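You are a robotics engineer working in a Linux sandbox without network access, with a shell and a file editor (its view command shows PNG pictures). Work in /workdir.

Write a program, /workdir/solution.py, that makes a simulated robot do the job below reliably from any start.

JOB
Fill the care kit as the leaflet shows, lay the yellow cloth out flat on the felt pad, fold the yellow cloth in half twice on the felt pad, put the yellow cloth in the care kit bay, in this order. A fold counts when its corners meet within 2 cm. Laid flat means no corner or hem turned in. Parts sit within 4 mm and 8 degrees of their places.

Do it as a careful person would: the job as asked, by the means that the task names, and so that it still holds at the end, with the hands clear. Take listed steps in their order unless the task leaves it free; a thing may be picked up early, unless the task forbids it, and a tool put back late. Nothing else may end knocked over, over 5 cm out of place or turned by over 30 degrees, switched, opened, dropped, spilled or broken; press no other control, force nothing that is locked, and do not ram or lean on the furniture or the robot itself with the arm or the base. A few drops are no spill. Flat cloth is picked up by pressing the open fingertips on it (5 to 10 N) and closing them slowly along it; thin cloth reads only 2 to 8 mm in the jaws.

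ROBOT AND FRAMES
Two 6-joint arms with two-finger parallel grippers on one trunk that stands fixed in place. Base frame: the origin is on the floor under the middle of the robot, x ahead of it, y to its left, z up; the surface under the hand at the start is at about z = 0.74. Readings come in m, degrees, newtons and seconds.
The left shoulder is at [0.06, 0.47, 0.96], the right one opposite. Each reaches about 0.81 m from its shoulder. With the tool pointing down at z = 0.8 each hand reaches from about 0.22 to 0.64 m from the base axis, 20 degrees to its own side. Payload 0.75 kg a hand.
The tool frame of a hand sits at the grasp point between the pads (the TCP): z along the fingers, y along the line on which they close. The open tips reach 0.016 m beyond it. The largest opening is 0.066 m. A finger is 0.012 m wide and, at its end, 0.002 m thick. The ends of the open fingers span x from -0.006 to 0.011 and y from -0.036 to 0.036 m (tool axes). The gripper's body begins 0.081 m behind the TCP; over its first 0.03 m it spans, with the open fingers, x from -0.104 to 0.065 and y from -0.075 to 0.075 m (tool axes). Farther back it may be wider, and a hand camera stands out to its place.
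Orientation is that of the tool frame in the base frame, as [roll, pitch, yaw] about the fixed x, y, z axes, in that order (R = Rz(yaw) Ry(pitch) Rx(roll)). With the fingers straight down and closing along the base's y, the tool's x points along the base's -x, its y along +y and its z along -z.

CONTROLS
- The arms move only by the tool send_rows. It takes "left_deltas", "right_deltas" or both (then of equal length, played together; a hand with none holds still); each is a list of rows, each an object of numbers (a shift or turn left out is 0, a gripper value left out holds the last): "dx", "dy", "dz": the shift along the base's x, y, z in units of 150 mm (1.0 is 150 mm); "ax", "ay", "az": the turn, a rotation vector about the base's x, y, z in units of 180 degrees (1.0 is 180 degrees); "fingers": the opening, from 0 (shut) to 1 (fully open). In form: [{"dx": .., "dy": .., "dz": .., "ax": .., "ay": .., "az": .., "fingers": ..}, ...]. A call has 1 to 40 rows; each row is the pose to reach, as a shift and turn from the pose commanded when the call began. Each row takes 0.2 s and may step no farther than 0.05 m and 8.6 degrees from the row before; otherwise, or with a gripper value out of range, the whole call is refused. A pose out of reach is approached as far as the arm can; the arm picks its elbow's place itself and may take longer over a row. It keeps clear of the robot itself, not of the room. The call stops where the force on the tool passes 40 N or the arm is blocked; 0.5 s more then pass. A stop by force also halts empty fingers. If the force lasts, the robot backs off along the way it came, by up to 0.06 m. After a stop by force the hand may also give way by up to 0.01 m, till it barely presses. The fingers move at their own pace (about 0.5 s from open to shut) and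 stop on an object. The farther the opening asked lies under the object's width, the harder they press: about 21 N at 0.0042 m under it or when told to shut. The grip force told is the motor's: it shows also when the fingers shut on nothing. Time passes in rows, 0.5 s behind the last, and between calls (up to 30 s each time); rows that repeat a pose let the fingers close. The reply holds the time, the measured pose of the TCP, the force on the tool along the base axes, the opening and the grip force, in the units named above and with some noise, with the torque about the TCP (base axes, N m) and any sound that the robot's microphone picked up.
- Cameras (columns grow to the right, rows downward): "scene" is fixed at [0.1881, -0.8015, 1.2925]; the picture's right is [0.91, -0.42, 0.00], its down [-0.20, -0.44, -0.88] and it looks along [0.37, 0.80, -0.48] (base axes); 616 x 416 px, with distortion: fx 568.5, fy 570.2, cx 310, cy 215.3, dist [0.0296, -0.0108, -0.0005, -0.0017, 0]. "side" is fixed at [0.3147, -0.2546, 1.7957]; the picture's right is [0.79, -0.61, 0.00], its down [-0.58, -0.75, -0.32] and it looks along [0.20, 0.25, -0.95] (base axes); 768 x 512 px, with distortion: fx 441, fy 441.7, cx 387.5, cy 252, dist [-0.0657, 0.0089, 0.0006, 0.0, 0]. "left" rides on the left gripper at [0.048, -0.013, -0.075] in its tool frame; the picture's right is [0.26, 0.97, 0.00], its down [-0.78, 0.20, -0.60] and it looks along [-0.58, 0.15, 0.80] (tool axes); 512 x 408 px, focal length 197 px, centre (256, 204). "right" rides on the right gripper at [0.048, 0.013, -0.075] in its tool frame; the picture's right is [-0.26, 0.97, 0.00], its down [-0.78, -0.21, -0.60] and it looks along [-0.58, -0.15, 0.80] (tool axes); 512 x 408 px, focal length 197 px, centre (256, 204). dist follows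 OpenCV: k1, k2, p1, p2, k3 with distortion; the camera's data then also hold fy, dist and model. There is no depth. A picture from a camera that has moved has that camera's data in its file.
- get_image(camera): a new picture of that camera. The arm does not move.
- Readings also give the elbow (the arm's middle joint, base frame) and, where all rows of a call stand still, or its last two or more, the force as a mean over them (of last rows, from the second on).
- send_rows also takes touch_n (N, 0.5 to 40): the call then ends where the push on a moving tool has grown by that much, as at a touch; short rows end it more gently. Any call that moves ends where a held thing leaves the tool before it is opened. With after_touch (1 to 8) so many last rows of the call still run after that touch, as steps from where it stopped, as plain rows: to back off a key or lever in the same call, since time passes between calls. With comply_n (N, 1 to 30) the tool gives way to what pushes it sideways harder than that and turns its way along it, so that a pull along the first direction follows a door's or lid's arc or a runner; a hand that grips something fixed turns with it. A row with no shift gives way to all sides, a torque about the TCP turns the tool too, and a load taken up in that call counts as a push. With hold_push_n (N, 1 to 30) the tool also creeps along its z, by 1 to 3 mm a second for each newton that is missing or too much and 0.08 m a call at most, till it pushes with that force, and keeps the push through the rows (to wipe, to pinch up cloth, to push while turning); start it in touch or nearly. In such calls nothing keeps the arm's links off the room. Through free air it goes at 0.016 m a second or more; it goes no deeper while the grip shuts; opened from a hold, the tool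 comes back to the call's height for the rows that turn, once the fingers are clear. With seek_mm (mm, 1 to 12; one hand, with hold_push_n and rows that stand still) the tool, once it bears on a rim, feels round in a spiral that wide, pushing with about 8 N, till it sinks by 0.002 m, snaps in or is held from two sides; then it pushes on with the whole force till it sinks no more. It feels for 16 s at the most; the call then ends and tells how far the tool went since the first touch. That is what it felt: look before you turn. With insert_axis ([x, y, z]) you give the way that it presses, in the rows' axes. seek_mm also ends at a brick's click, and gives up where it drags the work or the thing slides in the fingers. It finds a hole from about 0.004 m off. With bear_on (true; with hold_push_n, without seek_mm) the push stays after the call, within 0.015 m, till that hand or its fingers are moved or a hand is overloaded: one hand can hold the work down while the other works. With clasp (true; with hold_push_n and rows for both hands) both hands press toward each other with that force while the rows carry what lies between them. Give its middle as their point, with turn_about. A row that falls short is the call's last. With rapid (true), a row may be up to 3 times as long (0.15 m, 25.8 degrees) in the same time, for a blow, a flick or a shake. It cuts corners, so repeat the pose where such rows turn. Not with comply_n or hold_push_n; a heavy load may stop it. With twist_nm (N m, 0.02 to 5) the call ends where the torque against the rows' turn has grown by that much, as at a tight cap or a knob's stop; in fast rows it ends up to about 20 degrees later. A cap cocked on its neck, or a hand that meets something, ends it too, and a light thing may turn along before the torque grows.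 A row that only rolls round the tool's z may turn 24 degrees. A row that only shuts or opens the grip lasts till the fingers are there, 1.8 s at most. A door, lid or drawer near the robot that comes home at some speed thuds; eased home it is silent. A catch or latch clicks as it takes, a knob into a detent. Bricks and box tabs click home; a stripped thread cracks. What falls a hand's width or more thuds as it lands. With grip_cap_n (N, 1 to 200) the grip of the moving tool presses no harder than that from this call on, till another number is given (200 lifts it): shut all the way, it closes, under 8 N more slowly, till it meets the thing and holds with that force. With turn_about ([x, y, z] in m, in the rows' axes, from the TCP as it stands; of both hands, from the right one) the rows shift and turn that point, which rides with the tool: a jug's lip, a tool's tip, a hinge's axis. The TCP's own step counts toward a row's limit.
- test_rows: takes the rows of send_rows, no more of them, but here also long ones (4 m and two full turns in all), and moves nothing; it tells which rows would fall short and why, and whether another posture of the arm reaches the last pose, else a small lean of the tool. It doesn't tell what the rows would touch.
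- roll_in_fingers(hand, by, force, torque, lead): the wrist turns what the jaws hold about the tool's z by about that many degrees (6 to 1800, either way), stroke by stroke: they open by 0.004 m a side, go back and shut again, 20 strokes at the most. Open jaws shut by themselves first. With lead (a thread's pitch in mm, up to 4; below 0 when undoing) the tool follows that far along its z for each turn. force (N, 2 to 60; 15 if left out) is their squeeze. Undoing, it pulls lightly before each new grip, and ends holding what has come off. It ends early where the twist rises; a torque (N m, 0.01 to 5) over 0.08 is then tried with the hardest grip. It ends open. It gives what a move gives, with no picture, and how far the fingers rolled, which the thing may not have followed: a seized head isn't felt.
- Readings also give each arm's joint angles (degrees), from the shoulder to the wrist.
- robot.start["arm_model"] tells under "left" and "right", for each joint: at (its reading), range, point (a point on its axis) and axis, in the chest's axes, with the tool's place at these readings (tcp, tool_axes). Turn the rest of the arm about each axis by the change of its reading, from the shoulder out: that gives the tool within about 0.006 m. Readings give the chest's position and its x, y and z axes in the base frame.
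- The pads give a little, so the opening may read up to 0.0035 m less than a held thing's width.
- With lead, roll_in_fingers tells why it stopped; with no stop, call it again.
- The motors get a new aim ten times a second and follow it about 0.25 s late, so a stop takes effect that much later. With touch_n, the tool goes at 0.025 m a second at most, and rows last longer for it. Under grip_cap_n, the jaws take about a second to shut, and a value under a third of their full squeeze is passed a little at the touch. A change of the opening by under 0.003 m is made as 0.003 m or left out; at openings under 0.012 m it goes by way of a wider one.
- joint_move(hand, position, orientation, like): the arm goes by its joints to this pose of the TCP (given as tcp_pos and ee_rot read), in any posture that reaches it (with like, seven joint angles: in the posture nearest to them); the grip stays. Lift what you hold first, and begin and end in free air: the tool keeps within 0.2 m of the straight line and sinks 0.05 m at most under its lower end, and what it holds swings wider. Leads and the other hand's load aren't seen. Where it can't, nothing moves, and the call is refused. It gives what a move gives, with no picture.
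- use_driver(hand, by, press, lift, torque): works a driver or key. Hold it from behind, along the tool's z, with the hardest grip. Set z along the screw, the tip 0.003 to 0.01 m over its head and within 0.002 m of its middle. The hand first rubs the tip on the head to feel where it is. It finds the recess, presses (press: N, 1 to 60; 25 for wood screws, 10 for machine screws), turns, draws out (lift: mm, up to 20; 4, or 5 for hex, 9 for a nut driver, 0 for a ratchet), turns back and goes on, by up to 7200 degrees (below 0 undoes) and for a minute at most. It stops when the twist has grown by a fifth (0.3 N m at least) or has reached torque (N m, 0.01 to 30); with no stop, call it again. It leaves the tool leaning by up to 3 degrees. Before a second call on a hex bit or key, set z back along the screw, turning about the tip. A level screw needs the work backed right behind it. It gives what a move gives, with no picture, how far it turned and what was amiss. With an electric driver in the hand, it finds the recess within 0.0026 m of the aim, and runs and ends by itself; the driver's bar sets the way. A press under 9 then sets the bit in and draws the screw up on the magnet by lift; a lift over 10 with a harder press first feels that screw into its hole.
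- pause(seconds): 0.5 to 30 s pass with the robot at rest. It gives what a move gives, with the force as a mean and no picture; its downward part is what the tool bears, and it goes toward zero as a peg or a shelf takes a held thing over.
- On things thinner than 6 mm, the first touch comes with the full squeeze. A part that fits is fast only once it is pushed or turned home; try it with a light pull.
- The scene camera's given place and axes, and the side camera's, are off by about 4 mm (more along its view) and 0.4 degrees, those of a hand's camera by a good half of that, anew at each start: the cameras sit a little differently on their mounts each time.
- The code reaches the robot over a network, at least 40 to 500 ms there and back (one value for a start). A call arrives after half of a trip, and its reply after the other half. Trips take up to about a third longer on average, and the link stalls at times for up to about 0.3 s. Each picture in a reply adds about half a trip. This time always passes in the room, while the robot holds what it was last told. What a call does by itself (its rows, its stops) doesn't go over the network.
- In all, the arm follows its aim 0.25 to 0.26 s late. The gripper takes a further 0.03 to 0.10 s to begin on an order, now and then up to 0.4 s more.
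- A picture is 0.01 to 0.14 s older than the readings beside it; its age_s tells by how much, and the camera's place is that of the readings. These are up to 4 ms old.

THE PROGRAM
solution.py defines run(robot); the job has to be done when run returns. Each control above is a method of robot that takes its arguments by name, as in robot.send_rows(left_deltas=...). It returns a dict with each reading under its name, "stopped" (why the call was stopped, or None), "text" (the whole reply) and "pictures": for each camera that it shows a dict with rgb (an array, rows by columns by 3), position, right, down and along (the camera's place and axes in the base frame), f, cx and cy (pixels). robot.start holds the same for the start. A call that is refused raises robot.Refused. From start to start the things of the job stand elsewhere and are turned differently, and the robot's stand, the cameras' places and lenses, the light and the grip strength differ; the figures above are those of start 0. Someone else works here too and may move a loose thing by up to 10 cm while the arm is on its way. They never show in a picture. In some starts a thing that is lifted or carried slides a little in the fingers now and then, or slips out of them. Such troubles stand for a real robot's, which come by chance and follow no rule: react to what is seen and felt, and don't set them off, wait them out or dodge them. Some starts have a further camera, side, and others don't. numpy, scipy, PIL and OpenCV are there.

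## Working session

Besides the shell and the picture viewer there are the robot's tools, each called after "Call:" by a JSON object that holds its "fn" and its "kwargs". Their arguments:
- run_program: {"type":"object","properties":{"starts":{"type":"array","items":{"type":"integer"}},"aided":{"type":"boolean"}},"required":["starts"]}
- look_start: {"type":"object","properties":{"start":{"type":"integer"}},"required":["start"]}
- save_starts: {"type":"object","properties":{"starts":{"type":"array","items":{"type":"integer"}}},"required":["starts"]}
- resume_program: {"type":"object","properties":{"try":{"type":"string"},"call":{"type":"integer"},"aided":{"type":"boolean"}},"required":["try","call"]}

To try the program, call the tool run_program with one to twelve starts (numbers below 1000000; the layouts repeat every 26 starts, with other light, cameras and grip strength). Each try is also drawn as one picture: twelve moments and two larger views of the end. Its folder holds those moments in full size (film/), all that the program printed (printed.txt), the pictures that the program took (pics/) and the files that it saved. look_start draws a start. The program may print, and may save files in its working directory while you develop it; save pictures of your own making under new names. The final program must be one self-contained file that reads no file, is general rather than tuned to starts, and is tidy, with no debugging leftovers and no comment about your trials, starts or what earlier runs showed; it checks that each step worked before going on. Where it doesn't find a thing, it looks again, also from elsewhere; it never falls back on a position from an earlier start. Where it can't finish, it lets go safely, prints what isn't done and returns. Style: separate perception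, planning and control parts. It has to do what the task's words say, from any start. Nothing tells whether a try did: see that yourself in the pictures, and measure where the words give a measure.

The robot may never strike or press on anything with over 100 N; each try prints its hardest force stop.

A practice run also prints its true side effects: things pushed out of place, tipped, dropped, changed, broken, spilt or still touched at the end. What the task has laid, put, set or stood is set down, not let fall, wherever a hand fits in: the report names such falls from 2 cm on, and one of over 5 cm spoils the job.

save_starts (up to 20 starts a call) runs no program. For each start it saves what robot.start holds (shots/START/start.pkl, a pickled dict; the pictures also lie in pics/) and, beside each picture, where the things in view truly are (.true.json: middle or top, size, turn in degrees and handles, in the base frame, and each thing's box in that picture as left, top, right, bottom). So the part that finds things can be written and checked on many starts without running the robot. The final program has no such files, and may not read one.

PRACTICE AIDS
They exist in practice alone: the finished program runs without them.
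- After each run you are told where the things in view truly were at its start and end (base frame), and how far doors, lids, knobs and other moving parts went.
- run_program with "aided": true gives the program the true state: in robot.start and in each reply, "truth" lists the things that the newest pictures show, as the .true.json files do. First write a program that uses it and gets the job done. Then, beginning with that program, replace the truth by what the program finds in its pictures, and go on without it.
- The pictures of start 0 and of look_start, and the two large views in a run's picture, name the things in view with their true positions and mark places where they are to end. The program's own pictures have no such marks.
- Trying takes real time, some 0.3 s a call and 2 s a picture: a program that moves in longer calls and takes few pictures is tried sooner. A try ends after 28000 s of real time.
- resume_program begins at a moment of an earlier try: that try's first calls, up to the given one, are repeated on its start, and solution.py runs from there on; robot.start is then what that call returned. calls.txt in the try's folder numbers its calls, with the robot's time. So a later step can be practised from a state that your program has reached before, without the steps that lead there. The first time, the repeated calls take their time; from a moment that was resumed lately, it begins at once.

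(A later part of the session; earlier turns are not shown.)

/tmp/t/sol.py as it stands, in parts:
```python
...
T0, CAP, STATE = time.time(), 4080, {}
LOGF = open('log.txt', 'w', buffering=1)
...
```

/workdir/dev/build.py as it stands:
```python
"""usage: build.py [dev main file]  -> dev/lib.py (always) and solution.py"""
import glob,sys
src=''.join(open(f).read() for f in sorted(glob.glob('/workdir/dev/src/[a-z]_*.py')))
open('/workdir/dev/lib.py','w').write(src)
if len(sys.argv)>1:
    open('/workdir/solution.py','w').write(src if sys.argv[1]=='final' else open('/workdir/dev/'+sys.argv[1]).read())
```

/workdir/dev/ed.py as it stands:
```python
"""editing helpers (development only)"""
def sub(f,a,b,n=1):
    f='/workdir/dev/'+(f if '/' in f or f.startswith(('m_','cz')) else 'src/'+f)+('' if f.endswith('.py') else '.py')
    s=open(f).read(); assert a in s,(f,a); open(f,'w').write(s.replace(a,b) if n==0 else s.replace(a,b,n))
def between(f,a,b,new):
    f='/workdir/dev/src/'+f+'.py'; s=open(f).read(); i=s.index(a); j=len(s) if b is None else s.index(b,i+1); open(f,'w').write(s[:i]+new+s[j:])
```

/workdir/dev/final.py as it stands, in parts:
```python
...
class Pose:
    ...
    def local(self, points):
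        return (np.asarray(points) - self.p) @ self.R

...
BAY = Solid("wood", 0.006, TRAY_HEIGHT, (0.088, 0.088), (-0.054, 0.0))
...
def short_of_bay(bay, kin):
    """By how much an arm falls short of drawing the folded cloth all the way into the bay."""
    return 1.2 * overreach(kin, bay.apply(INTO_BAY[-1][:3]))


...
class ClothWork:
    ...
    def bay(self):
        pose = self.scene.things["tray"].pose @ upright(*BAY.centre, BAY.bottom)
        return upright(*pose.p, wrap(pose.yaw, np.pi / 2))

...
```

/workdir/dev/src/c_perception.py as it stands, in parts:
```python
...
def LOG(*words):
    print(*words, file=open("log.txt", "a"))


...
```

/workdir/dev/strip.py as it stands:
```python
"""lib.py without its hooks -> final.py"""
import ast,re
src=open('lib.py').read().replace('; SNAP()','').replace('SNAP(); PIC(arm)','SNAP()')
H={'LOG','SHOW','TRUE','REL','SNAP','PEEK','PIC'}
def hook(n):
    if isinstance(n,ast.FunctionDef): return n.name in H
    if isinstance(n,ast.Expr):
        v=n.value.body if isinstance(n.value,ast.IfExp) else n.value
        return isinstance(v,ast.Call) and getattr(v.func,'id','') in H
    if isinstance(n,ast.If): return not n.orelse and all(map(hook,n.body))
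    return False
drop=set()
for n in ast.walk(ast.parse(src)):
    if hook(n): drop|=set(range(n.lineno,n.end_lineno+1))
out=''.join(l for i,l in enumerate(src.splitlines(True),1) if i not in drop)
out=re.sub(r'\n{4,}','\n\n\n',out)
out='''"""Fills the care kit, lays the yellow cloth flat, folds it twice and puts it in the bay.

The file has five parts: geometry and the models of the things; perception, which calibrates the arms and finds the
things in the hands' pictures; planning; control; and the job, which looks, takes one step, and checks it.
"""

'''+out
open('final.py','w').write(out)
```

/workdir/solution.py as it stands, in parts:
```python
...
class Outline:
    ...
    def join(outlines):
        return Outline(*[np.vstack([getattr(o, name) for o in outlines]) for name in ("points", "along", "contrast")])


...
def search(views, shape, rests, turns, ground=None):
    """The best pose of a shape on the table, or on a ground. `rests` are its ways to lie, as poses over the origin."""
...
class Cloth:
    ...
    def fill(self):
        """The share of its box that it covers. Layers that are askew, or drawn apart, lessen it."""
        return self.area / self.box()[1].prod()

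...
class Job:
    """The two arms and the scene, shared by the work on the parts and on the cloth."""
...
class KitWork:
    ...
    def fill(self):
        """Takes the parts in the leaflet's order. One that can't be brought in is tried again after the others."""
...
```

```bash
cd /workdir/dev; python - <<'E'
import final,builtins,dis,types
print([n for n in 'T0 CAP STATE LOGF LOG tap stamp time traceback _call _run _n TimeUp'.split() if hasattr(final,n)])
def walk(c):
    for i in dis.get_instructions(c):
        if i.opname=='LOAD_GLOBAL' and not hasattr(final,i.argval) and not hasattr(builtins,i.argval): print('undefined',i.argval,c.co_name)
    for k in c.co_consts:
        if isinstance(k,types.CodeType): walk(k)
walk(compile(open('final.py').read(),'f','exec'))
E
sed -n '/    def insert/,/def leave_in_tray/p;/    def stow/,$p' final.py
```

```text
[]
    def insert(self, part, grasp):
        """Feels for the pocket by light touches round where it is seen, and lowers the part to its floor."""
        arm, depth = grasp.arm, TRAY_HEIGHT - part.pocket.bottom
        seat = self.tray.inverse() @ grasp.tool @ self.nominal

        def tool(height, aside=0.0):
            return (self.tray @ seat).shifted(UP * (depth + height) + aside) @ arm.held.pose.inverse()

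        def sunk():
            return TABLE + TRAY_HEIGHT - arm.load[0].pose.p[2]

        self.approach(arm, tool(0), grasp.posture)
        self.check_hold(arm)
        entered = False
        for touch in range(16):
            if entered or touch in (0, 4, 10):
                arm.glide(tool(0.02))
                self.check_hold(arm)
            aside = 0.0008 * np.sqrt(touch) * heading_vector(2.4 * touch)
            arm.glide(tool(0.004, aside), pace=0.01)
            arm.settle(tool(0.003, aside), arm.held.pose.p)
            arm.glide(tool(-0.005, aside), pace=0.004)
            if entered := sunk() > 0.002:
                arm.glide(tool(-depth - 0.0005), pace=0.004)
            if sunk() > max(0.006, depth - 0.0045 - 0.0002 * touch) or arm.lost:
                return self.leave_in_tray(part, grasp, seat)
        raise Mishap(f"the {part.name} doesn't go into its pocket")

    def leave_in_tray(self, part, grasp, seat):
    def stow(self, cloth):
        """Draws the folded cloth over the rim of the bay by its open side, so that no layer can slip."""
        start = open_side(cloth, self.scene)
        cost = least_cost(scoop_options(self.right.kin, start, self.hands.obstacles, 8 * DEG))
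        begun = self.bay.local(start.p)[1] < BAY.half[1]
        too_far = short_of_bay(self.bay, self.left.kin) > (0 if begun else 0.045)
        arm = self.right if too_far and cost < max(16 - 4 * self.effort, 3) else self.left
        stops = into_bay(start, self.bay, arm.kin)
        self.job.park(self.job.other(arm))
        self.hands.scoop(cloth, {arm: start}, 4)
        self.around, aside = self.bay.p, start.R[:, 1] * start.local(tip_of(arm.pose))[1]
        self.hands.carry([{arm: stop.shifted(aside)} for stop in stops], pace=0.015, firm=3)
        self.hands.release(arm, gap=BITES[4] + 0.004, push=0)


# ======================================================================================
# The job as a whole
# ======================================================================================


def run(robot):
    job = Job(robot)
    kit, cloth = KitWork(job), ClothWork(job)
    try:
        job.survey()
        kit.fill()
        cloth.finish()
        kit.fill()
    except SETBACKS as mishap:
        print(f"Given up: {mishap}.")
    for arm in job.arms:
        with suppress(Mishap):
            job.park(arm)
    undone = [f"the {part.name} is not in its pocket" for part in kit.missing]
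    undone += ["the cloth does not lie folded twice in the bay"] * (not cloth.stowed)
    print("Not done: " + "; ".join(undone) + "." if undone else "Done.")
```

```bash
cd /workdir/dev; cat > e.py <<'E'
from ed import *
between('g_cloth','        begun = self.bay.local','        stops = into_bay','''        begun, short = self.bay.local(start.p)[1] < BAY.half[1], short_of_bay(self.bay, self.left.kin)
        rather_right = short > (0 if begun else 0.045) and cost < max(16 - 4 * self.effort, 3)
        arm = self.right if rather_right or short > 0.085 else self.left
''')
E
PYTHONPATH=. python e.py && python build.py && python strip.py && python -c "import final" && cat final.py shim.txt > /workdir/solution.py && cp final.py final_c.py && python -m py_compile /workdir/solution.py
```

```text
(no output)
```

Call:
{"fn": "run_program", "kwargs": {"starts": [208,209,210,211,212,214,216,219,221,222,226,231]}}

```text
start 208: the program ran to its end; ended at 2202 s after 1159 calls; force stops 0; side effects: none; picture: runs/151_start208/film.png
truly, at the start (base frame, m): care kit tray middle [0.501, -0.112, 0.753], turned -95.0 degrees; small oil bottle middle [0.746, -0.207, 0.783], turned -114.0 degrees; beeswax tin middle [0.707, -0.355, 0.752], turned -89.0 degrees; round wax dauber middle [0.672, -0.287, 0.776], turned -94.0 degrees; cork rubbing block middle [0.628, -0.389, 0.756], turned -110.0 degrees; cream filler stick middle [0.456, -0.35, 0.774], turned -77.0 degrees; orange filler stick middle [0.485, -0.291, 0.774], turned -77.0 degrees; red filler stick middle [0.496, -0.34, 0.774], turned -77.0 degrees; black filler stick middle [0.444, -0.301, 0.774], turned -77.0 degrees; yellow cloth middle [0.54, 0.24, 0.763], its own corners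 [[0.505, 0.229, 0.744], [0.56, 0.159, 0.744], [0.48, 0.21, 0.769], [0.612, 0.332, 0.748]], 20% lying open; felt pad top [0.555, 0.215, 0.743], turned -90.0 degrees; care kit bay top [0.448, -0.107, 0.746], turned -95.0 degrees
truly, at the end (base frame, m): care kit tray middle [0.501, -0.112, 0.753], turned -95.0 degrees; small oil bottle middle [0.622, -0.061, 0.795], turned -79.0 degrees; beeswax tin middle [0.616, -0.121, 0.769], turned -69.0 degrees; round wax dauber middle [0.61, -0.183, 0.788], turned -88.0 degrees; cork rubbing block middle [0.56, -0.174, 0.768], turned -94.0 degrees; cream filler stick middle [0.575, -0.046, 0.78], turned -6.0 degrees; orange filler stick middle [0.573, -0.072, 0.78], turned -95.0 degrees; red filler stick middle [0.571, -0.099, 0.78], turned -95.0 degrees; black filler stick middle [0.568, -0.125, 0.78], turned -95.0 degrees; yellow cloth middle [0.458, 0.166, 0.745], its own corners [[0.313, 0.035, 0.741], [0.335, 0.3, 0.756], [0.602, 0.297, 0.744], [0.578, 0.026, 0.753]], 98% lying open; felt pad top [0.555, 0.215, 0.743], turned -90.0 degrees; care kit bay top [0.447, -0.107, 0.746], turned -95.0 degrees; wax stick block middle [0.468, -0.321, 0.749], turned -76.0 degrees
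Not done: the cloth does not lie folded twice in the bay.
real 4095 sim 2201.8

start 209: the program ran to its end; ended at 1997 s after 1095 calls; force stops 0; side effects: none; picture: runs/151_start209/film.png
truly, at the start (base frame, m): care kit tray middle [0.507, -0.142, 0.753], turned -90.0 degrees; small oil bottle middle [0.735, -0.321, 0.783], turned -107.0 degrees; beeswax tin middle [0.68, -0.426, 0.752], turned -116.0 degrees; round wax dauber middle [0.59, -0.329, 0.776], turned -96.0 degrees; cork rubbing block middle [0.611, -0.442, 0.756], turned -103.0 degrees; cream filler stick middle [0.459, -0.397, 0.774], turned -86.0 degrees; orange filler stick middle [0.497, -0.344, 0.774], turned -86.0 degrees; red filler stick middle [0.501, -0.394, 0.774], turned -86.0 degrees; black filler stick middle [0.455, -0.347, 0.774], turned -86.0 degrees; yellow cloth middle [0.54, 0.19, 0.763], its own corners [[0.505, 0.179, 0.744], [0.56, 0.109, 0.744], [0.48, 0.16, 0.769], [0.612, 0.282, 0.748]], 20% lying open; felt pad top [0.555, 0.165, 0.743], turned -90.0 degrees; care kit bay top [0.453, -0.143, 0.746], turned -90.0 degrees; wax stick block middle [0.478, -0.37, 0.749], turned -86.0 degrees
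truly, at the end (base frame, m): care kit tray middle [0.506, -0.143, 0.753], turned -90.0 degrees; small oil bottle middle [0.621, -0.081, 0.795], turned -92.0 degrees; beeswax tin middle [0.623, -0.141, 0.769], turned -93.0 degrees; round wax dauber middle [0.621, -0.203, 0.788], turned -83.0 degrees; cork rubbing block middle [0.571, -0.199, 0.768], turned -90.0 degrees; cream filler stick middle [0.575, -0.068, 0.78], turned -180.0 degrees; orange filler stick middle [0.574, -0.096, 0.78], turned -90.0 degrees; red filler stick middle [0.573, -0.123, 0.78], turned -90.0 degrees; black filler stick middle [0.574, -0.15, 0.78], turned -90.0 degrees; yellow cloth middle [0.495, 0.132, 0.745], its own corners [[0.367, -0.01, 0.749], [0.37, 0.251, 0.741], [0.62, 0.267, 0.754], [0.629, 0.012, 0.747]], 97% lying open; felt pad top [0.555, 0.165, 0.743], turned -90.0 degrees; care kit bay top [0.452, -0.143, 0.746], turned -90.0 degrees; wax stick block middle [0.475, -0.371, 0.749], turned -86.0 degrees
Not done: the cloth does not lie folded twice in the bay.
real 4096 sim 1997.1

start 210: the program ran to its end; ended at 2330 s after 1210 calls; force stops 1, the hardest at 40 N; side effects: ck cloth is still touched; picture: runs/151_start210/film.png
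truly, at the start (base frame, m): care kit tray middle [0.493, -0.066, 0.753], turned -86.0 degrees; small oil bottle middle [0.761, -0.21, 0.783], turned -106.0 degrees; beeswax tin middle [0.686, -0.246, 0.752], turned -94.0 degrees; round wax dauber middle [0.613, -0.239, 0.776], turned -73.0 degrees; cork rubbing block middle [0.578, -0.328, 0.756], turned -51.0 degrees; cream filler stick middle [0.425, -0.289, 0.774], turned -64.0 degrees; orange filler stick middle [0.44, -0.225, 0.774], turned -64.0 degrees; red filler stick middle [0.462, -0.27, 0.774], turned -64.0 degrees; black filler stick middle [0.403, -0.244, 0.774], turned -64.0 degrees; yellow cloth middle [0.54, 0.29, 0.763], its own corners [[0.505, 0.279, 0.744], [0.56, 0.209, 0.744], [0.48, 0.26, 0.769], [0.612, 0.382, 0.748]], 20% lying open; felt pad top [0.555, 0.265, 0.743], turned -90.0 degrees; care kit bay top [0.439, -0.07, 0.746], turned -86.0 degrees; orange pocket tape middle [0.248, -1.06, 0.753], turned -90.0 degrees; blue marking crayon middle [0.31, -1.07, 0.748], turned -90.0 degrees
truly, at the end (base frame, m): care kit tray middle [0.493, -0.066, 0.753], turned -86.0 degrees; small oil bottle middle [0.606, 0.003, 0.795], turned -107.0 degrees; beeswax tin middle [0.608, -0.057, 0.769], turned -89.0 degrees; round wax dauber middle [0.613, -0.118, 0.788], turned -64.0 degrees; cork rubbing block middle [0.56, -0.118, 0.768], turned -86.0 degrees; cream filler stick middle [0.556, 0.012, 0.78], turned -86.0 degrees; orange filler stick middle [0.557, -0.014, 0.78], turned 3.0 degrees; red filler stick middle [0.559, -0.042, 0.78], turned -175.0 degrees; black filler stick middle [0.561, -0.07, 0.78], turned -176.0 degrees; yellow cloth middle [0.327, 0.188, 0.753], its own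 corners [[0.39, 0.262, 0.761], [0.397, 0.263, 0.753], [0.303, 0.079, 0.745], [0.34, 0.091, 0.741]], 25% lying open; felt pad top [0.555, 0.265, 0.743], turned -90.0 degrees; care kit bay top [0.439, -0.07, 0.746], turned -86.0 degrees; wax stick block middle [0.431, -0.258, 0.749], turned -64.0 degrees
cut off by the practice time limit
real 4255 sim 2329.8

start 211: the program ran to its end; ended at 2077 s after 989 calls; force stops 1, the hardest at 40 N; side effects: none; picture: runs/151_start211/film.png
truly, at the start (base frame, m): care kit tray middle [0.575, 0.036, 0.753], turned -89.0 degrees; small oil bottle middle [0.692, -0.1, 0.783], turned -89.0 degrees; beeswax tin middle [0.664, -0.164, 0.752], turned -72.0 degrees; round wax dauber middle [0.494, -0.096, 0.776], turned -114.0 degrees; cork rubbing block middle [0.558, -0.234, 0.756], turned -62.0 degrees; cream filler stick middle [0.345, -0.166, 0.774], turned -97.0 degrees; orange filler stick middle [0.392, -0.121, 0.774], turned -97.0 degrees; red filler stick middle [0.387, -0.171, 0.774], turned -97.0 degrees; black filler stick middle [0.351, -0.116, 0.774], turned -97.0 degrees; yellow cloth middle [0.539, 0.39, 0.763], its own corners [[0.505, 0.379, 0.744], [0.56, 0.309, 0.744], [0.48, 0.36, 0.769], [0.612, 0.482, 0.748]], 20% lying open; felt pad top [0.555, 0.365, 0.743], turned -90.0 degrees; care kit bay top [0.521, 0.035, 0.746], turned -89.0 degrees; wax stick block middle [0.369, -0.143, 0.749], turned -97.0 degrees
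truly, at the end (base frame, m): care kit tray middle [0.493, 0.061, 0.753], turned -93.0 degrees; small oil bottle middle [0.611, 0.119, 0.795], turned -22.0 degrees; beeswax tin middle [0.608, 0.057, 0.769], turned 16.0 degrees; round wax dauber middle [0.605, -0.004, 0.788], turned -36.0 degrees; cork rubbing block middle [0.553, 0.003, 0.768], turned -93.0 degrees; cream filler stick middle [0.564, 0.132, 0.78], turned -2.0 degrees; orange filler stick middle [0.562, 0.106, 0.78], turned -93.0 degrees; red filler stick middle [0.561, 0.078, 0.78], turned -94.0 degrees; black filler stick middle [0.561, 0.051, 0.78], turned -4.0 degrees; yellow cloth middle [0.309, 0.15, 0.767], its own corners [[0.338, 0.157, 0.749], [0.338, 0.048, 0.767], [0.236, 0.115, 0.741], [0.337, 0.151, 0.77]], 21% lying open; felt pad top [0.555, 0.365, 0.743], turned -90.0 degrees; care kit bay top [0.439, 0.063, 0.746], turned -93.0 degrees; wax stick block middle [0.368, -0.142, 0.749], turned -97.0 degrees
Not done: the cloth does not lie folded twice in the bay.
real 4237 sim 2076.4

start 212: the program ran to its end; ended at 2282 s after 1126 calls; force stops 0; side effects: none; picture: runs/151_start212/film.png
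truly, at the start (base frame, m): care kit tray middle [0.479, -0.076, 0.753], turned -89.0 degrees; small oil bottle middle [0.715, -0.228, 0.783], turned -79.0 degrees; beeswax tin middle [0.737, -0.297, 0.752], turned -79.0 degrees; round wax dauber middle [0.702, -0.158, 0.776], turned -101.0 degrees; cork rubbing block middle [0.639, -0.268, 0.756], turned -125.0 degrees; cream filler stick middle [0.465, -0.304, 0.774], turned -91.0 degrees; orange filler stick middle [0.508, -0.255, 0.774], turned -91.0 degrees; red filler stick middle [0.507, -0.305, 0.774], turned -91.0 degrees; black filler stick middle [0.466, -0.254, 0.774], turned -91.0 degrees; yellow cloth middle [0.54, 0.29, 0.763], its own corners [[0.505, 0.279, 0.744], [0.56, 0.209, 0.744], [0.48, 0.26, 0.769], [0.612, 0.382, 0.748]], 20% lying open; felt pad top [0.555, 0.265, 0.743], turned -90.0 degrees; care kit bay top [0.425, -0.077, 0.746], turned -89.0 degrees; orange pocket tape middle [0.248, -1.06, 0.753], turned -90.0 degrees; blue marking crayon middle [0.31, -1.07, 0.748], turned -90.0 degrees
truly, at the end (base frame, m): care kit tray middle [0.478, -0.076, 0.753], turned -89.0 degrees; small oil bottle middle [0.694, -0.194, 0.757], turned -144.0 degrees; beeswax tin middle [0.593, -0.072, 0.769], turned -43.0 degrees; round wax dauber middle [0.595, -0.134, 0.788], turned -67.0 degrees; cork rubbing block middle [0.543, -0.132, 0.768], turned -90.0 degrees; cream filler stick middle [0.545, -0.001, 0.78], turned 1.0 degrees; orange filler stick middle [0.545, -0.027, 0.78], turned -178.0 degrees; red filler stick middle [0.546, -0.055, 0.78], turned -89.0 degrees; black filler stick middle [0.546, -0.082, 0.78], turned -89.0 degrees; yellow cloth middle [0.424, 0.208, 0.744],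 its own corners [[0.56, 0.329, 0.744], [0.543, 0.069, 0.752], [0.275, 0.09, 0.747], [0.306, 0.348, 0.749]], 96% lying open; felt pad top [0.555, 0.265, 0.743], turned -90.0 degrees; care kit bay top [0.424, -0.077, 0.746], turned -89.0 degrees; wax stick block middle [0.486, -0.279, 0.749], turned -91.0 degrees
Not done: the small oil bottle is not in its pocket; the cloth does not lie folded twice in the bay.
real 4134 sim 2281.8

start 214: the program ran to its end; ended at 1600 s after 846 calls; force stops 0; side effects: none; picture: runs/151_start214/film.png
truly, at the start (base frame, m): care kit tray middle [0.545, -0.155, 0.753], turned -90.0 degrees; small oil bottle middle [0.753, -0.284, 0.783], turned -113.0 degrees; beeswax tin middle [0.691, -0.365, 0.752], turned -61.0 degrees; round wax dauber middle [0.595, -0.332, 0.776], turned -106.0 degrees; cork rubbing block middle [0.56, -0.396, 0.756], turned -77.0 degrees; cream filler stick middle [0.454, -0.367, 0.774], turned -66.0 degrees; orange filler stick middle [0.472, -0.304, 0.774], turned -66.0 degrees; red filler stick middle [0.492, -0.35, 0.774], turned -66.0 degrees; black filler stick middle [0.433, -0.321, 0.774], turned -66.0 degrees; yellow cloth middle [0.54, 0.19, 0.763], its own corners [[0.505, 0.179, 0.744], [0.56, 0.109, 0.744], [0.48, 0.16, 0.769], [0.612, 0.282, 0.748]], 20% lying open; felt pad top [0.555, 0.165, 0.743], turned -90.0 degrees; care kit bay top [0.491, -0.154, 0.746], turned -90.0 degrees; wax stick block middle [0.463, -0.335, 0.749], turned -66.0 degrees
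truly, at the end (base frame, m): care kit tray middle [0.544, -0.155, 0.753], turned -90.0 degrees; small oil bottle middle [0.66, -0.094, 0.795], turned -98.0 degrees; beeswax tin middle [0.66, -0.154, 0.769], turned -19.0 degrees; round wax dauber middle [0.659, -0.216, 0.788], turned -122.0 degrees; cork rubbing block middle [0.607, -0.212, 0.768], turned -91.0 degrees; cream filler stick middle [0.614, -0.081, 0.78], turned 0.0 degrees; orange filler stick middle [0.612, -0.108, 0.78], turned 0.0 degrees; red filler stick middle [0.612, -0.136, 0.78], turned 89.0 degrees; black filler stick middle [0.612, -0.162, 0.78], turned -1.0 degrees; yellow cloth middle [0.487, -0.146, 0.754], its own corners [[0.428, -0.217, 0.76], [0.437, -0.194, 0.757], [0.426, -0.211, 0.764], [0.421, -0.198, 0.752]], 24% lying open; felt pad top [0.555, 0.165, 0.743], turned -90.0 degrees; care kit bay top [0.49, -0.155, 0.746], turned -90.0 degrees; wax stick block middle [0.461, -0.336, 0.749], turned -65.0 degrees
Done.
real 2984 sim 1599.5

start 216: the program ran to its end; ended at 2154 s after 1051 calls; force stops 1, the hardest at 40 N; side effects: none; picture: runs/151_start216/film.png
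truly, at the start (base frame, m): care kit tray middle [0.501, -0.068, 0.753], turned -88.0 degrees; small oil bottle middle [0.675, -0.223, 0.783], turned -107.0 degrees; beeswax tin middle [0.674, -0.323, 0.752], turned -101.0 degrees; round wax dauber middle [0.491, -0.203, 0.776], turned -105.0 degrees; cork rubbing block middle [0.581, -0.309, 0.756], turned -119.0 degrees; cream filler stick middle [0.392, -0.267, 0.774], turned -87.0 degrees; orange filler stick middle [0.432, -0.215, 0.774], turned -87.0 degrees; red filler stick middle [0.434, -0.265, 0.774], turned -87.0 degrees; black filler stick middle [0.39, -0.217, 0.774], turned -87.0 degrees; yellow cloth middle [0.54, 0.29, 0.763], its own corners [[0.505, 0.279, 0.744], [0.56, 0.209, 0.744], [0.48, 0.26, 0.769], [0.612, 0.382, 0.748]], 20% lying open; felt pad top [0.555, 0.265, 0.743], turned -90.0 degrees; care kit bay top [0.447, -0.07, 0.746], turned -88.0 degrees; wax stick block middle [0.412, -0.241, 0.749], turned -87.0 degrees
truly, at the end (base frame, m): care kit tray middle [0.5, -0.068, 0.753], turned -88.0 degrees; small oil bottle middle [0.614, -0.004, 0.795], turned -142.0 degrees; beeswax tin middle [0.616, -0.063, 0.769], turned -54.0 degrees; round wax dauber middle [0.618, -0.125, 0.788], turned -66.0 degrees; cork rubbing block middle [0.565, -0.123, 0.768], turned -88.0 degrees; cream filler stick middle [0.567, 0.009, 0.78], turned -88.0 degrees; orange filler stick middle [0.566, -0.019, 0.78], turned 3.0 degrees; red filler stick middle [0.568, -0.046, 0.78], turned -88.0 degrees; black filler stick middle [0.569, -0.073, 0.78], turned -89.0 degrees; yellow cloth middle [0.448, 0.202, 0.745], its own corners [[0.323, 0.344, 0.75], [0.57, 0.32, 0.744], [0.564, 0.066, 0.762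], [0.31, 0.085, 0.743]], 94% lying open; felt pad top [0.555, 0.265, 0.743], turned -90.0 degrees; care kit bay top [0.446, -0.07, 0.746], turned -88.0 degrees; wax stick block middle [0.41, -0.242, 0.749], turned -87.0 degrees
Not done: the cloth does not lie folded twice in the bay.
real 4146 sim 2153.6

start 219: the program ran to its end; ended at 2214 s after 1206 calls; force stops 1, the hardest at 51 N; side effects: ck cloth is still touched; picture: runs/151_start219/film.png
truly, at the start (base frame, m): care kit tray middle [0.507, -0.124, 0.753], turned -88.0 degrees; small oil bottle middle [0.729, -0.256, 0.783], turned -68.0 degrees; beeswax tin middle [0.698, -0.339, 0.752], turned -65.0 degrees; round wax dauber middle [0.627, -0.285, 0.776], turned -69.0 degrees; cork rubbing block middle [0.563, -0.384, 0.756], turned -99.0 degrees; cream filler stick middle [0.447, -0.338, 0.774], turned -111.0 degrees; orange filler stick middle [0.504, -0.306, 0.774], turned -111.0 degrees; red filler stick middle [0.486, -0.353, 0.774], turned -111.0 degrees; black filler stick middle [0.464, -0.291, 0.774], turned -111.0 degrees; yellow cloth middle [0.54, 0.24, 0.763], its own corners [[0.505, 0.229, 0.744], [0.56, 0.159, 0.744], [0.48, 0.21, 0.769], [0.612, 0.332, 0.748]], 20% lying open; felt pad top [0.555, 0.215, 0.743], turned -90.0 degrees; care kit bay top [0.453, -0.126, 0.746], turned -88.0 degrees
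truly, at the end (base frame, m): care kit tray middle [0.507, -0.124, 0.753], turned -88.0 degrees; small oil bottle middle [0.622, -0.06, 0.795], turned -54.0 degrees; beeswax tin middle [0.623, -0.119, 0.769], turned -54.0 degrees; round wax dauber middle [0.624, -0.182, 0.788], turned -51.0 degrees; cork rubbing block middle [0.573, -0.18, 0.768], turned -89.0 degrees; cream filler stick middle [0.574, -0.049, 0.78], turned -179.0 degrees; orange filler stick middle [0.574, -0.076, 0.78], turned -88.0 degrees; red filler stick middle [0.574, -0.103, 0.78], turned -88.0 degrees; black filler stick middle [0.576, -0.129, 0.78], turned 1.0 degrees; yellow cloth middle [0.361, 0.421, 0.829], its own corners [[0.381, 0.493, 0.754], [0.373, 0.47, 0.751], [0.373, 0.42, 0.778], [0.339, 0.42, 0.745]], 12% lying open; felt pad top [0.555, 0.215, 0.743], turned -90.0 degrees; care kit bay top [0.453, -0.126, 0.746], turned -88.0 degrees; wax stick block middle [0.473, -0.323, 0.749], turned -111.0 degrees
cut off by the practice time limit
real 4257 sim 2213.8

start 221: the program ran to its end; ended at 2123 s after 1098 calls; force stops 2, the hardest at 42 N; side effects: ck cloth is still touched; picture: runs/151_start221/film.png
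truly, at the start (base frame, m): care kit tray middle [0.562, -0.122, 0.753], turned -91.0 degrees; small oil bottle middle [0.792, -0.271, 0.783], turned -71.0 degrees; beeswax tin middle [0.707, -0.3, 0.752], turned -73.0 degrees; round wax dauber middle [0.603, -0.283, 0.776], turned -112.0 degrees; cork rubbing block middle [0.562, -0.363, 0.756], turned -119.0 degrees; cream filler stick middle [0.415, -0.337, 0.774], turned -74.0 degrees; orange filler stick middle [0.441, -0.277, 0.774], turned -74.0 degrees; red filler stick middle [0.455, -0.325, 0.774], turned -74.0 degrees; black filler stick middle [0.401, -0.289, 0.774], turned -74.0 degrees; yellow cloth middle [0.589, 0.24, 0.763], its own corners [[0.555, 0.229, 0.744], [0.61, 0.159, 0.744], [0.53, 0.21, 0.769], [0.662, 0.332, 0.748]], 20% lying open; felt pad top [0.605, 0.215, 0.743], turned -90.0 degrees; care kit bay top [0.508, -0.122, 0.746], turned -91.0 degrees; wax stick block middle [0.428, -0.307, 0.749], turned -74.0 degrees
truly, at the end (base frame, m): care kit tray middle [0.539, -0.134, 0.753], turned -91.0 degrees; small oil bottle middle [0.656, -0.074, 0.795], turned -30.0 degrees; beeswax tin middle [0.654, -0.135, 0.769], turned -45.0 degrees; round wax dauber middle [0.653, -0.196, 0.788], turned -111.0 degrees; cork rubbing block middle [0.603, -0.192, 0.768], turned -91.0 degrees; cream filler stick middle [0.607, -0.062, 0.78], turned -91.0 degrees; orange filler stick middle [0.607, -0.089, 0.78], turned 179.0 degrees; red filler stick middle [0.606, -0.116, 0.78], turned 179.0 degrees; black filler stick middle [0.606, -0.143, 0.78], turned 179.0 degrees; yellow cloth middle [0.471, 0.145, 0.754], its own corners [[0.553, 0.054, 0.75], [0.484, 0.266, 0.756], [0.394, 0.206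, 0.746], [0.483, 0.072, 0.751]], 48% lying open; felt pad top [0.605, 0.215, 0.743], turned -90.0 degrees; care kit bay top [0.485, -0.133, 0.746], turned -91.0 degrees; wax stick block middle [0.425, -0.307, 0.749], turned -74.0 degrees
cut off by the practice time limit
real 4251 sim 2122.7

start 222: the program ran to its end; ended at 2216 s after 1151 calls; force stops 1, the hardest at 40 N; side effects: none; picture: runs/151_start222/film.png
truly, at the start (base frame, m): care kit tray middle [0.489, -0.037, 0.753], turned -89.0 degrees; small oil bottle middle [0.729, -0.186, 0.783], turned -92.0 degrees; beeswax tin middle [0.642, -0.327, 0.752], turned -67.0 degrees; round wax dauber middle [0.582, -0.171, 0.776], turned -118.0 degrees; cork rubbing block middle [0.507, -0.312, 0.756], turned -100.0 degrees; cream filler stick middle [0.403, -0.302, 0.774], turned -77.0 degrees; orange filler stick middle [0.432, -0.243, 0.774], turned -77.0 degrees; red filler stick middle [0.444, -0.292, 0.774], turned -77.0 degrees; black filler stick middle [0.391, -0.253, 0.774], turned -77.0 degrees; yellow cloth middle [0.539, 0.29, 0.763], its own corners [[0.505, 0.279, 0.744], [0.56, 0.209, 0.744], [0.48, 0.26, 0.769], [0.612, 0.382, 0.748]], 20% lying open; felt pad top [0.555, 0.265, 0.743], turned -90.0 degrees; care kit bay top [0.435, -0.038, 0.746], turned -89.0 degrees; wax stick block middle [0.417, -0.272, 0.749], turned -77.0 degrees
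truly, at the end (base frame, m): care kit tray middle [0.489, -0.037, 0.753], turned -90.0 degrees; small oil bottle middle [0.603, 0.025, 0.795], turned -69.0 degrees; beeswax tin middle [0.604, -0.034, 0.769], turned -105.0 degrees; round wax dauber middle [0.604, -0.097, 0.788], turned -97.0 degrees; cork rubbing block middle [0.552, -0.094, 0.768], turned -90.0 degrees; cream filler stick middle [0.556, 0.037, 0.78], turned 0.0 degrees; orange filler stick middle [0.556, 0.011, 0.78], turned -90.0 degrees; red filler stick middle [0.557, -0.017, 0.78], turned 0.0 degrees; black filler stick middle [0.556, -0.044, 0.78], turned -178.0 degrees; yellow cloth middle [0.44, 0.235, 0.745], its own corners [[0.598, 0.35, 0.746], [0.333, 0.373, 0.749], [0.295, 0.12, 0.743], [0.546, 0.081, 0.749]], 95% lying open; felt pad top [0.555, 0.265, 0.743], turned -90.0 degrees; care kit bay top [0.435, -0.038, 0.746], turned -90.0 degrees; wax stick block middle [0.416, -0.273, 0.749], turned -76.0 degrees
Not done: the cloth does not lie folded twice in the bay.
real 4195 sim 2215.9

start 226: the program ran to its end; ended at 2175 s after 1008 calls; force stops 0; side effects: none; picture: runs/151_start226/film.png
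truly, at the start (base frame, m): care kit tray middle [0.472, -0.047, 0.753], turned -95.0 degrees; small oil bottle middle [0.695, -0.164, 0.783], turned -60.0 degrees; beeswax tin middle [0.711, -0.31, 0.752], turned -94.0 degrees; round wax dauber middle [0.688, -0.091, 0.776], turned -100.0 degrees; cork rubbing block middle [0.559, -0.27, 0.756], turned -55.0 degrees; cream filler stick middle [0.381, -0.264, 0.774], turned -115.0 degrees; orange filler stick middle [0.44, -0.236, 0.774], turned -115.0 degrees; red filler stick middle [0.419, -0.281, 0.774], turned -115.0 degrees; black filler stick middle [0.402, -0.218, 0.774], turned -115.0 degrees; yellow cloth middle [0.54, 0.29, 0.763], its own corners [[0.505, 0.279, 0.744], [0.56, 0.209, 0.744], [0.48, 0.26, 0.769], [0.612, 0.382, 0.748]], 20% lying open; felt pad top [0.555, 0.265, 0.743], turned -90.0 degrees; care kit bay top [0.419, -0.042, 0.746], turned -95.0 degrees; orange pocket tape middle [0.248, -1.06, 0.753], turned -90.0 degrees; blue marking crayon middle [0.31, -1.07, 0.748], turned -90.0 degrees
truly, at the end (base frame, m): care kit tray middle [0.472, -0.047, 0.753], turned -95.0 degrees; small oil bottle middle [0.593, 0.004, 0.795], turned -39.0 degrees; beeswax tin middle [0.587, -0.056, 0.769], turned -73.0 degrees; round wax dauber middle [0.582, -0.117, 0.788], turned -37.0 degrees; cork rubbing block middle [0.532, -0.109, 0.768], turned -95.0 degrees; cream filler stick middle [0.547, 0.021, 0.78], turned 175.0 degrees; orange filler stick middle [0.544, -0.007, 0.78], turned -5.0 degrees; red filler stick middle [0.542, -0.033, 0.78], turned -5.0 degrees; black filler stick middle [0.54, -0.06, 0.78], turned -6.0 degrees; yellow cloth middle [0.414, 0.206, 0.745], its own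 corners [[0.561, 0.329, 0.744], [0.533, 0.061, 0.741], [0.269, 0.083, 0.745], [0.308, 0.34, 0.76]], 95% lying open; felt pad top [0.555, 0.265, 0.743], turned -90.0 degrees; care kit bay top [0.418, -0.042, 0.746], turned -95.0 degrees; wax stick block middle [0.41, -0.251, 0.749], turned -116.0 degrees
Not done: the cloth does not lie folded twice in the bay.
real 4137 sim 2174.7

start 231: the program ran to its end; ended at 1973 s after 866 calls; force stops 1, the hardest at 40 N; side effects: none; picture: runs/151_start231/film.png
truly, at the start (base frame, m): care kit tray middle [0.581, -0.175, 0.753], turned -88.0 degrees; small oil bottle middle [0.782, -0.253, 0.783], turned -120.0 degrees; beeswax tin middle [0.677, -0.351, 0.752], turned -68.0 degrees; round wax dauber middle [0.561, -0.332, 0.776], turned -92.0 degrees; cork rubbing block middle [0.552, -0.427, 0.756], turned -71.0 degrees; cream filler stick middle [0.431, -0.39, 0.774], turned -113.0 degrees; orange filler stick middle [0.489, -0.36, 0.774], turned -113.0 degrees; red filler stick middle [0.47, -0.406, 0.774], turned -113.0 degrees; black filler stick middle [0.45, -0.344, 0.774], turned -113.0 degrees; yellow cloth middle [0.539, 0.19, 0.763], its own corners [[0.505, 0.179, 0.744], [0.56, 0.109, 0.744], [0.48, 0.16, 0.769], [0.612, 0.282, 0.748]], 20% lying open; felt pad top [0.555, 0.165, 0.743], turned -90.0 degrees; care kit bay top [0.527, -0.176, 0.746], turned -88.0 degrees; wax stick block middle [0.46, -0.375, 0.749], turned -113.0 degrees
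truly, at the end (base frame, m): care kit tray middle [0.58, -0.175, 0.753], turned -89.0 degrees; small oil bottle middle [0.695, -0.111, 0.795], turned -90.0 degrees; beeswax tin middle [0.696, -0.17, 0.769], turned -114.0 degrees; round wax dauber middle [0.699, -0.232, 0.788], turned -160.0 degrees; cork rubbing block middle [0.646, -0.231, 0.768], turned -88.0 degrees; cream filler stick middle [0.647, -0.1, 0.78], turned 1.0 degrees; orange filler stick middle [0.647, -0.127, 0.78], turned -179.0 degrees; red filler stick middle [0.648, -0.153, 0.78], turned -177.0 degrees; black filler stick middle [0.648, -0.181, 0.78], turned -178.0 degrees; yellow cloth middle [0.444, 0.16, 0.747], its own corners [[0.307, 0.026, 0.745], [0.565, 0.05, 0.747], [0.582, 0.29, 0.751], [0.32, 0.297, 0.741]], 90% lying open; felt pad top [0.555, 0.165, 0.743], turned -90.0 degrees; care kit bay top [0.526, -0.176, 0.746], turned -89.0 degrees; wax stick block middle [0.46, -0.376, 0.749], turned -114.0 degrees
Not done: the cloth does not lie folded twice in the bay.
real 4134 sim 1973.1
```

```bash
cd /workdir; cp dev/final_c.py solution.py; python - <<'E'
import glob,re,collections
M=collections.Counter()
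for f in sorted(glob.glob('runs/151_start*/log.txt')):
    out=[];on=False
    for l in open(f):
        if 'FILLED' in l and not on: on=True; out.append(l.split()[1]); continue
        if not on: continue
        w=l.split()
        if l.startswith('[p'):
            k={'unravel':'U','mend':'m','lay_flat':'L','slide':'s','fold_once':'F1','fold_again':'F2','stow':'ST','lower_hem':'h'}.get(w[3])
            if k: out.append(k)
        elif l.startswith('shape'):
            a=float(w[4]); fill=re.search(r'fill ([\d.]+)',l)[1]
            out.append(f'({w[1][0]}:{a:.2f}'+(f'/{fill[1:]}' if w[3]!='None' and a<.6 else '')+')')
        elif l.startswith('  mishap'): t=' '.join(w[1:])[:34]; M[t]+=1; out.append('!'+''.join(x[0] for x in t.split()))
        elif l.startswith('  hem None'): out.append('x')
        elif l.startswith('ERROR'): out.append('ERR')
    print(f[14:17],''.join(out)[:900])
print(M.most_common())
E
```

```text
208 t=428(N:0.20)U!apioor(N:0.33)UL(N:0.87)m(N:0.72)m(0:0.93)s(0:0.96)F1h(1:0.50/.978)F2(2:0.26/.981)ST(N:0.27/.941)UL(N:0.91)m(N:0.81)m(N:0.89)m(N:0.95)m(N:0.89)m(N:0.93)m(N:0.92)m!tcioor(0:0.97)s(0:0.98)F1h(1:0.50/.963)F2(2:0.26/.943)ST!tcinlwiw(2:0.23/.825)ST!tcinlwiw(2:0.24/.826)ST!tcinlwiw(2:0.24/.83)ST!tcinlwiw(2:0.24/.824)ST!tcinlwiw(2:0.23/.824)ST!tcinlwiw(2:0.24/.827)UL(N:0.45)UL(0:0.96)s(0:0.96)F1hxhxL(N:0.94)m(N:0.94)m(N:0.94)m
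209 t=457(N:0.20)UL(0:0.97)s(0:0.98)F1h(1:0.50/.96)F2(N:0.25/.889)U!tcioor(N:0.27)U!tcioor(N:0.29)UL(N:0.86)m(N:0.64)m(N:0.95)m(N:0.84)m(N:0.95)m(N:0.83)ms(N:0.89)m(N:0.96)UL(N:0.92)m(N:0.81)m(N:0.96)m(N:0.92)m(N:0.96)m(N:0.90)m(0:0.96)s(N:0.95)U!tcioor(N:0.28)UL(N:0.86)m(N:0.65)m!tcioor(N:0.96)ms(N:0.95)m(N:0.82)m!tcioor
210 t=451(N:0.20)UL(N:0.87)ms(N:0.93)m(0:0.98)s(0:0.98)F1h(1:0.51/.968)F2(2:0.26/.96)ST(2:0.26/.888)ST!tcioor(N:0.26/.892)UL(N:0.93)m(N:0.74)m(0:0.97)s(0:0.97)s(N:0.95)m(0:0.98)F1h(1:0.50/.959)F2(N:0.26/.94)U!s(htfo(N:0.31)UL(N:0.92)m(N:0.71)m(N:0.93)m(N:0.74)m!tcioor(N:0.94)ms(N:0.95)ms(N:0.95)m(N:0.79)m(N:0.95)UL(N:0.95)m(N:0.74)m(N:0.96)ms(N:0.95)m(N:0.78)m!tcioor(N:0.96)m(N:0.79)m!tcioor(0:0.97)s(N:0.96)UL(N:0.80)U
211 t=715(N:0.20)U!tinrftf(N:0.41)U!tinrftf(N:0.32)U!tinrftf(N:0.39)U!tcinitf(N:0.29)U!tcinitf(N:0.57)UL(N:0.80)!tcinitf(N:0.77)U!tinrftf(N:0.53)U!tinrftf(N:0.29)U!tinrftf(N:0.30)U!tinrftf(N:0.30)U!tinrftf(N:0.19)U!tcioor(N:0.16)U!tcioor
212 t=1120(N:0.20)U!tcinitf(N:0.20)U!sir4(htL(N:0.42)U!tcinitf(N:0.50)UL(N:0.90)m(N:0.82)ms(N:0.90)m(N:0.91)m(N:0.81)m(0:0.98)s(0:0.97)F1h(1:0.46/.852)F2(N:0.25/.822)UL(N:0.71)UL
214 t=451(N:0.21)UL(0:0.97)s(0:0.98)F1h(1:0.51/.947)F2(2:0.26/.956)ST(N:0.26/.88)U(N:0.24)UL(N:0.66)UL(0:0.95)s(N:0.96)m(N:0.91)m(N:0.91)m(N:0.67)m(N:0.94)m(0:0.96)s(0:0.97)F1h(1:0.50/.967)F2(2:0.26/.969)ST(2:0.27/.955)
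216 t=456(N:0.20)UL(0:0.95)s(N:0.96)m(N:0.89)m(N:0.98)m(N:0.94)m(0:0.97)s(N:0.95)m(N:0.79)m(0:0.99)F1s(0:0.98)F1h(N:0.49/.94)U!tcioor(N:0.25)UL(N:0.93)ms(N:0.94)m(N:0.92)m(0:0.94)s(0:0.96)m(0:0.96)F1h(N:0.49/.926)UL(N:0.79)UL(N:0.95)m(N:0.76)m(N:0.96)m(N:0.91)m(0:0.96)s(0:0.97)F1hxhxL
219 t=430(N:0.20)UL(0:0.97)s(0:0.98)F1h!tcinitf(N:0.47)UL(N:0.85)m(N:0.81)m(N:0.87)m!sir1(ht(N:0.81)m(N:0.90)m(N:0.89)m(N:0.87)UL(N:0.58)UL(N:0.93)m(0:0.94)s(0:0.96)F1hxhxL(N:0.95)m(0:0.97)s(0:0.97)m(N:0.89)m(0:0.98)F1hxhxL(N:0.94)m(N:0.92)m(0:0.96)s(N:0.96)ms(0:0.97)s(N:0.97)ms(0:0.97)m(N:0.89)m(0:0.99)s(0:1.00)F1h(1:0.48/.93)F2(2:0.26/.928)ST!apioor(2:0.26/.913)ST(N:0.29/.681)U!tinrftf(N:0.30)U!tinrftf(N:0.29)U
221 t=495(N:0.20)UL(N:0.92)m(N:0.70)m(N:0.93)m(N:0.85)m(N:0.96)m(N:0.94)m(0:0.97)s(N:0.94)UL(N:0.87)m(N:0.88)m!sir9(ht(N:0.82)m(N:0.87)m(N:0.87)m(N:0.80)m(N:0.86)U!tcinitf(N:0.45)UL(N:0.89)ms(N:0.91)m(N:0.92)m!sir6(ht(N:0.88)m(N:0.94)m(N:0.89)m(N:0.94)m(N:0.90)m(N:0.94)UL(N:0.60)U!tcinitf(N:0.50)UL(N:0.71)U!tcioor(N:0.31)U
222 t=471(N:0.20)UL(0:0.96)s(0:0.97)F1h(N:0.49/.936)UL(N:0.81)L(N:0.69)UL(N:0.89)m(N:0.77)m(N:0.92)ms(N:0.95)m(N:0.73)m(N:0.92)m(N:0.67)m(N:0.75)UL(N:0.61)UL(N:0.87)ms(N:0.94)m(N:0.78)m(N:0.96)m(N:0.92)m(0:0.96)s(0:0.95)s(0:0.96)F1s(0:0.94)F1hxhxL(N:0.93)m!sir9(ht(N:0.82)m(0:0.97)s(0:0.97)m(0:0.99)F1s(0:0.95)F1hxhxL
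226 t=507(N:0.20)UL(N:0.90)m(N:0.70)m(0:0.98)s(0:0.97)m(0:1.00)F1h(1:0.50/.963)F2(N:0.26/.938)U!tcioor(N:0.23)U!tcioor(N:0.29)UL(N:0.41)UL(N:0.95)m(N:0.68)m(0:0.97)s(0:0.97)s(0:0.98)F1s(0:0.97)F1h!tcinitf(N:0.50)U!tinrftf(N:0.48)UL
231 t=449(N:0.20)UL(N:0.26)U!s(htfo(N:0.23)U!tcinitf!tccbct(N:0.33)UL(N:0.42)U!tcioor(N:0.21)UL(N:0.82)m(N:0.65)m(N:0.85)m(N:0.67)m(N:0.85)m(N:0.92)m(N:0.89)U!tcinitf(N:0.32)UL
[('the cloth is out of reach', 17), ('there is no room for the fingers', 11), ('the cloth is not in the fingers', 11), ('the cloth is no longer where it wa', 6), ('a pose is out of reach', 2), ('stopped (right hand): the force on', 2), ('stopped in row 9 (left hand): the ', 2), ('stopped in row 4 (right hand): the', 1), ('stopped in row 10 (left hand): the', 1), ('stopped in row 6 (left hand): the ', 1), ("the cloth can't be carried there", 1)]
```

```bash
cd /workdir; grep -n "unravelled, \[" solution.py; grep -n "def folds_in" -A32 solution.py | head -60; python -c "import solution; print('ok', solution.run)"; grep -n "open(\|\.save(\|imwrite\|truth" solution.py | head
```

```text
2890:        standard = np.interp(self.unravelled, [6, 16], [0.943, 0.89]) if self.job.time_left > self.ROUND else 0.83
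2877:    def folds_in(self, cloth):
2878-        """In how many folds it lies, if these were made one by one and are neat; None if it has to be laid out.
2879-
2880-        The standard sinks as the attempts add up, and when there is no time for another one."""
2881-        folds = cloth.folds()
2882-        if folds is None and len(self.mends or []) >= 4 and cloth.is_flat(0.96, 0.245, np.inf):
2883-            return 0
2884-        if not folds:
2885-            return folds
2886-        if self.stage is None or folds > self.stage + 1:
2887-            return None
2888-        if folds == 2:
2889-            self.job.find_tray()
2890-        standard = np.interp(self.unravelled, [6, 16], [0.943, 0.89]) if self.job.time_left > self.ROUND else 0.83
2891-        return folds if cloth.fill > standard or (folds == self.stage and not self.in_bay(cloth)) else None
2892-
2893-    def step(self):
2894-        """Sees whether the cloth lies folded in the bay, and otherwise brings it a step nearer to that."""
2895-        if self.around is None:
2896-            self.around = self.pad.p
2897-            self.scene.table_edge = table_edge(self.view(self.left, self.pad.p - [0.25, 0, 0], 0.4))
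2898-        cloth = self.look(self.around, 0.5 if self.stage is None else 0.36)
2899-        self.around, self.effort = cloth.middle, self.effort + 1
2900-        folds = self.folds_in(cloth)
2901-        if folds == 2 and self.in_bay(cloth):
2902-            self.stowed = True
2903-        elif folds is None or self.effort > 16:
2904-            self.stage = None
2905-            self.open_up(cloth)
2906-        elif folds == 0 and self.stage != 0 and self.off_pad(cloth).any():
2907-            self.slide(cloth, self.off_pad(cloth))
2908-        elif folds == 0 and self.stage != 0 and not cloth.is_flat(0.955, 0.263, 1.3) and len(self.mends or []) < 3:
2909-            self.mend(cloth)
ok <function run at 0x7fd937931800>
```

```bash
cd /workdir; sed -i 's/np.interp(self.unravelled, \[6, 16\], \[0.943, 0.89\])/np.interp(self.unravelled, [3, 10], [0.93, 0.88])/' solution.py; diff solution.py dev/final_c.py; python -B -c "import solution; print('ok', solution.run, solution.Job.PATIENCE)"; rm -rf __pycache__; tail -25 solution.py
```

```text
2890c2890
<         standard = np.interp(self.unravelled, [3, 10], [0.93, 0.88]) if self.job.time_left > self.ROUND else 0.83
---
>         standard = np.interp(self.unravelled, [6, 16], [0.943, 0.89]) if self.job.time_left > self.ROUND else 0.83
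ok <function run at 0x7f0ecd8b9800> 7200
        self.hands.carry([{arm: stop.shifted(aside)} for stop in stops], pace=0.015, firm=3)
        self.hands.release(arm, gap=BITES[4] + 0.004, push=0)


# ======================================================================================
# The job as a whole
# ======================================================================================


def run(robot):
    job = Job(robot)
    kit, cloth = KitWork(job), ClothWork(job)
    try:
        job.survey()
        kit.fill()
        cloth.finish()
        kit.fill()
    except SETBACKS as mishap:
        print(f"Given up: {mishap}.")
    for arm in job.arms:
        with suppress(Mishap):
            job.park(arm)
    undone = [f"the {part.name} is not in its pocket" for part in kit.missing]
    undone += ["the cloth does not lie folded twice in the bay"] * (not cloth.stowed)
    print("Not done: " + "; ".join(undone) + "." if undone else "Done.")
```

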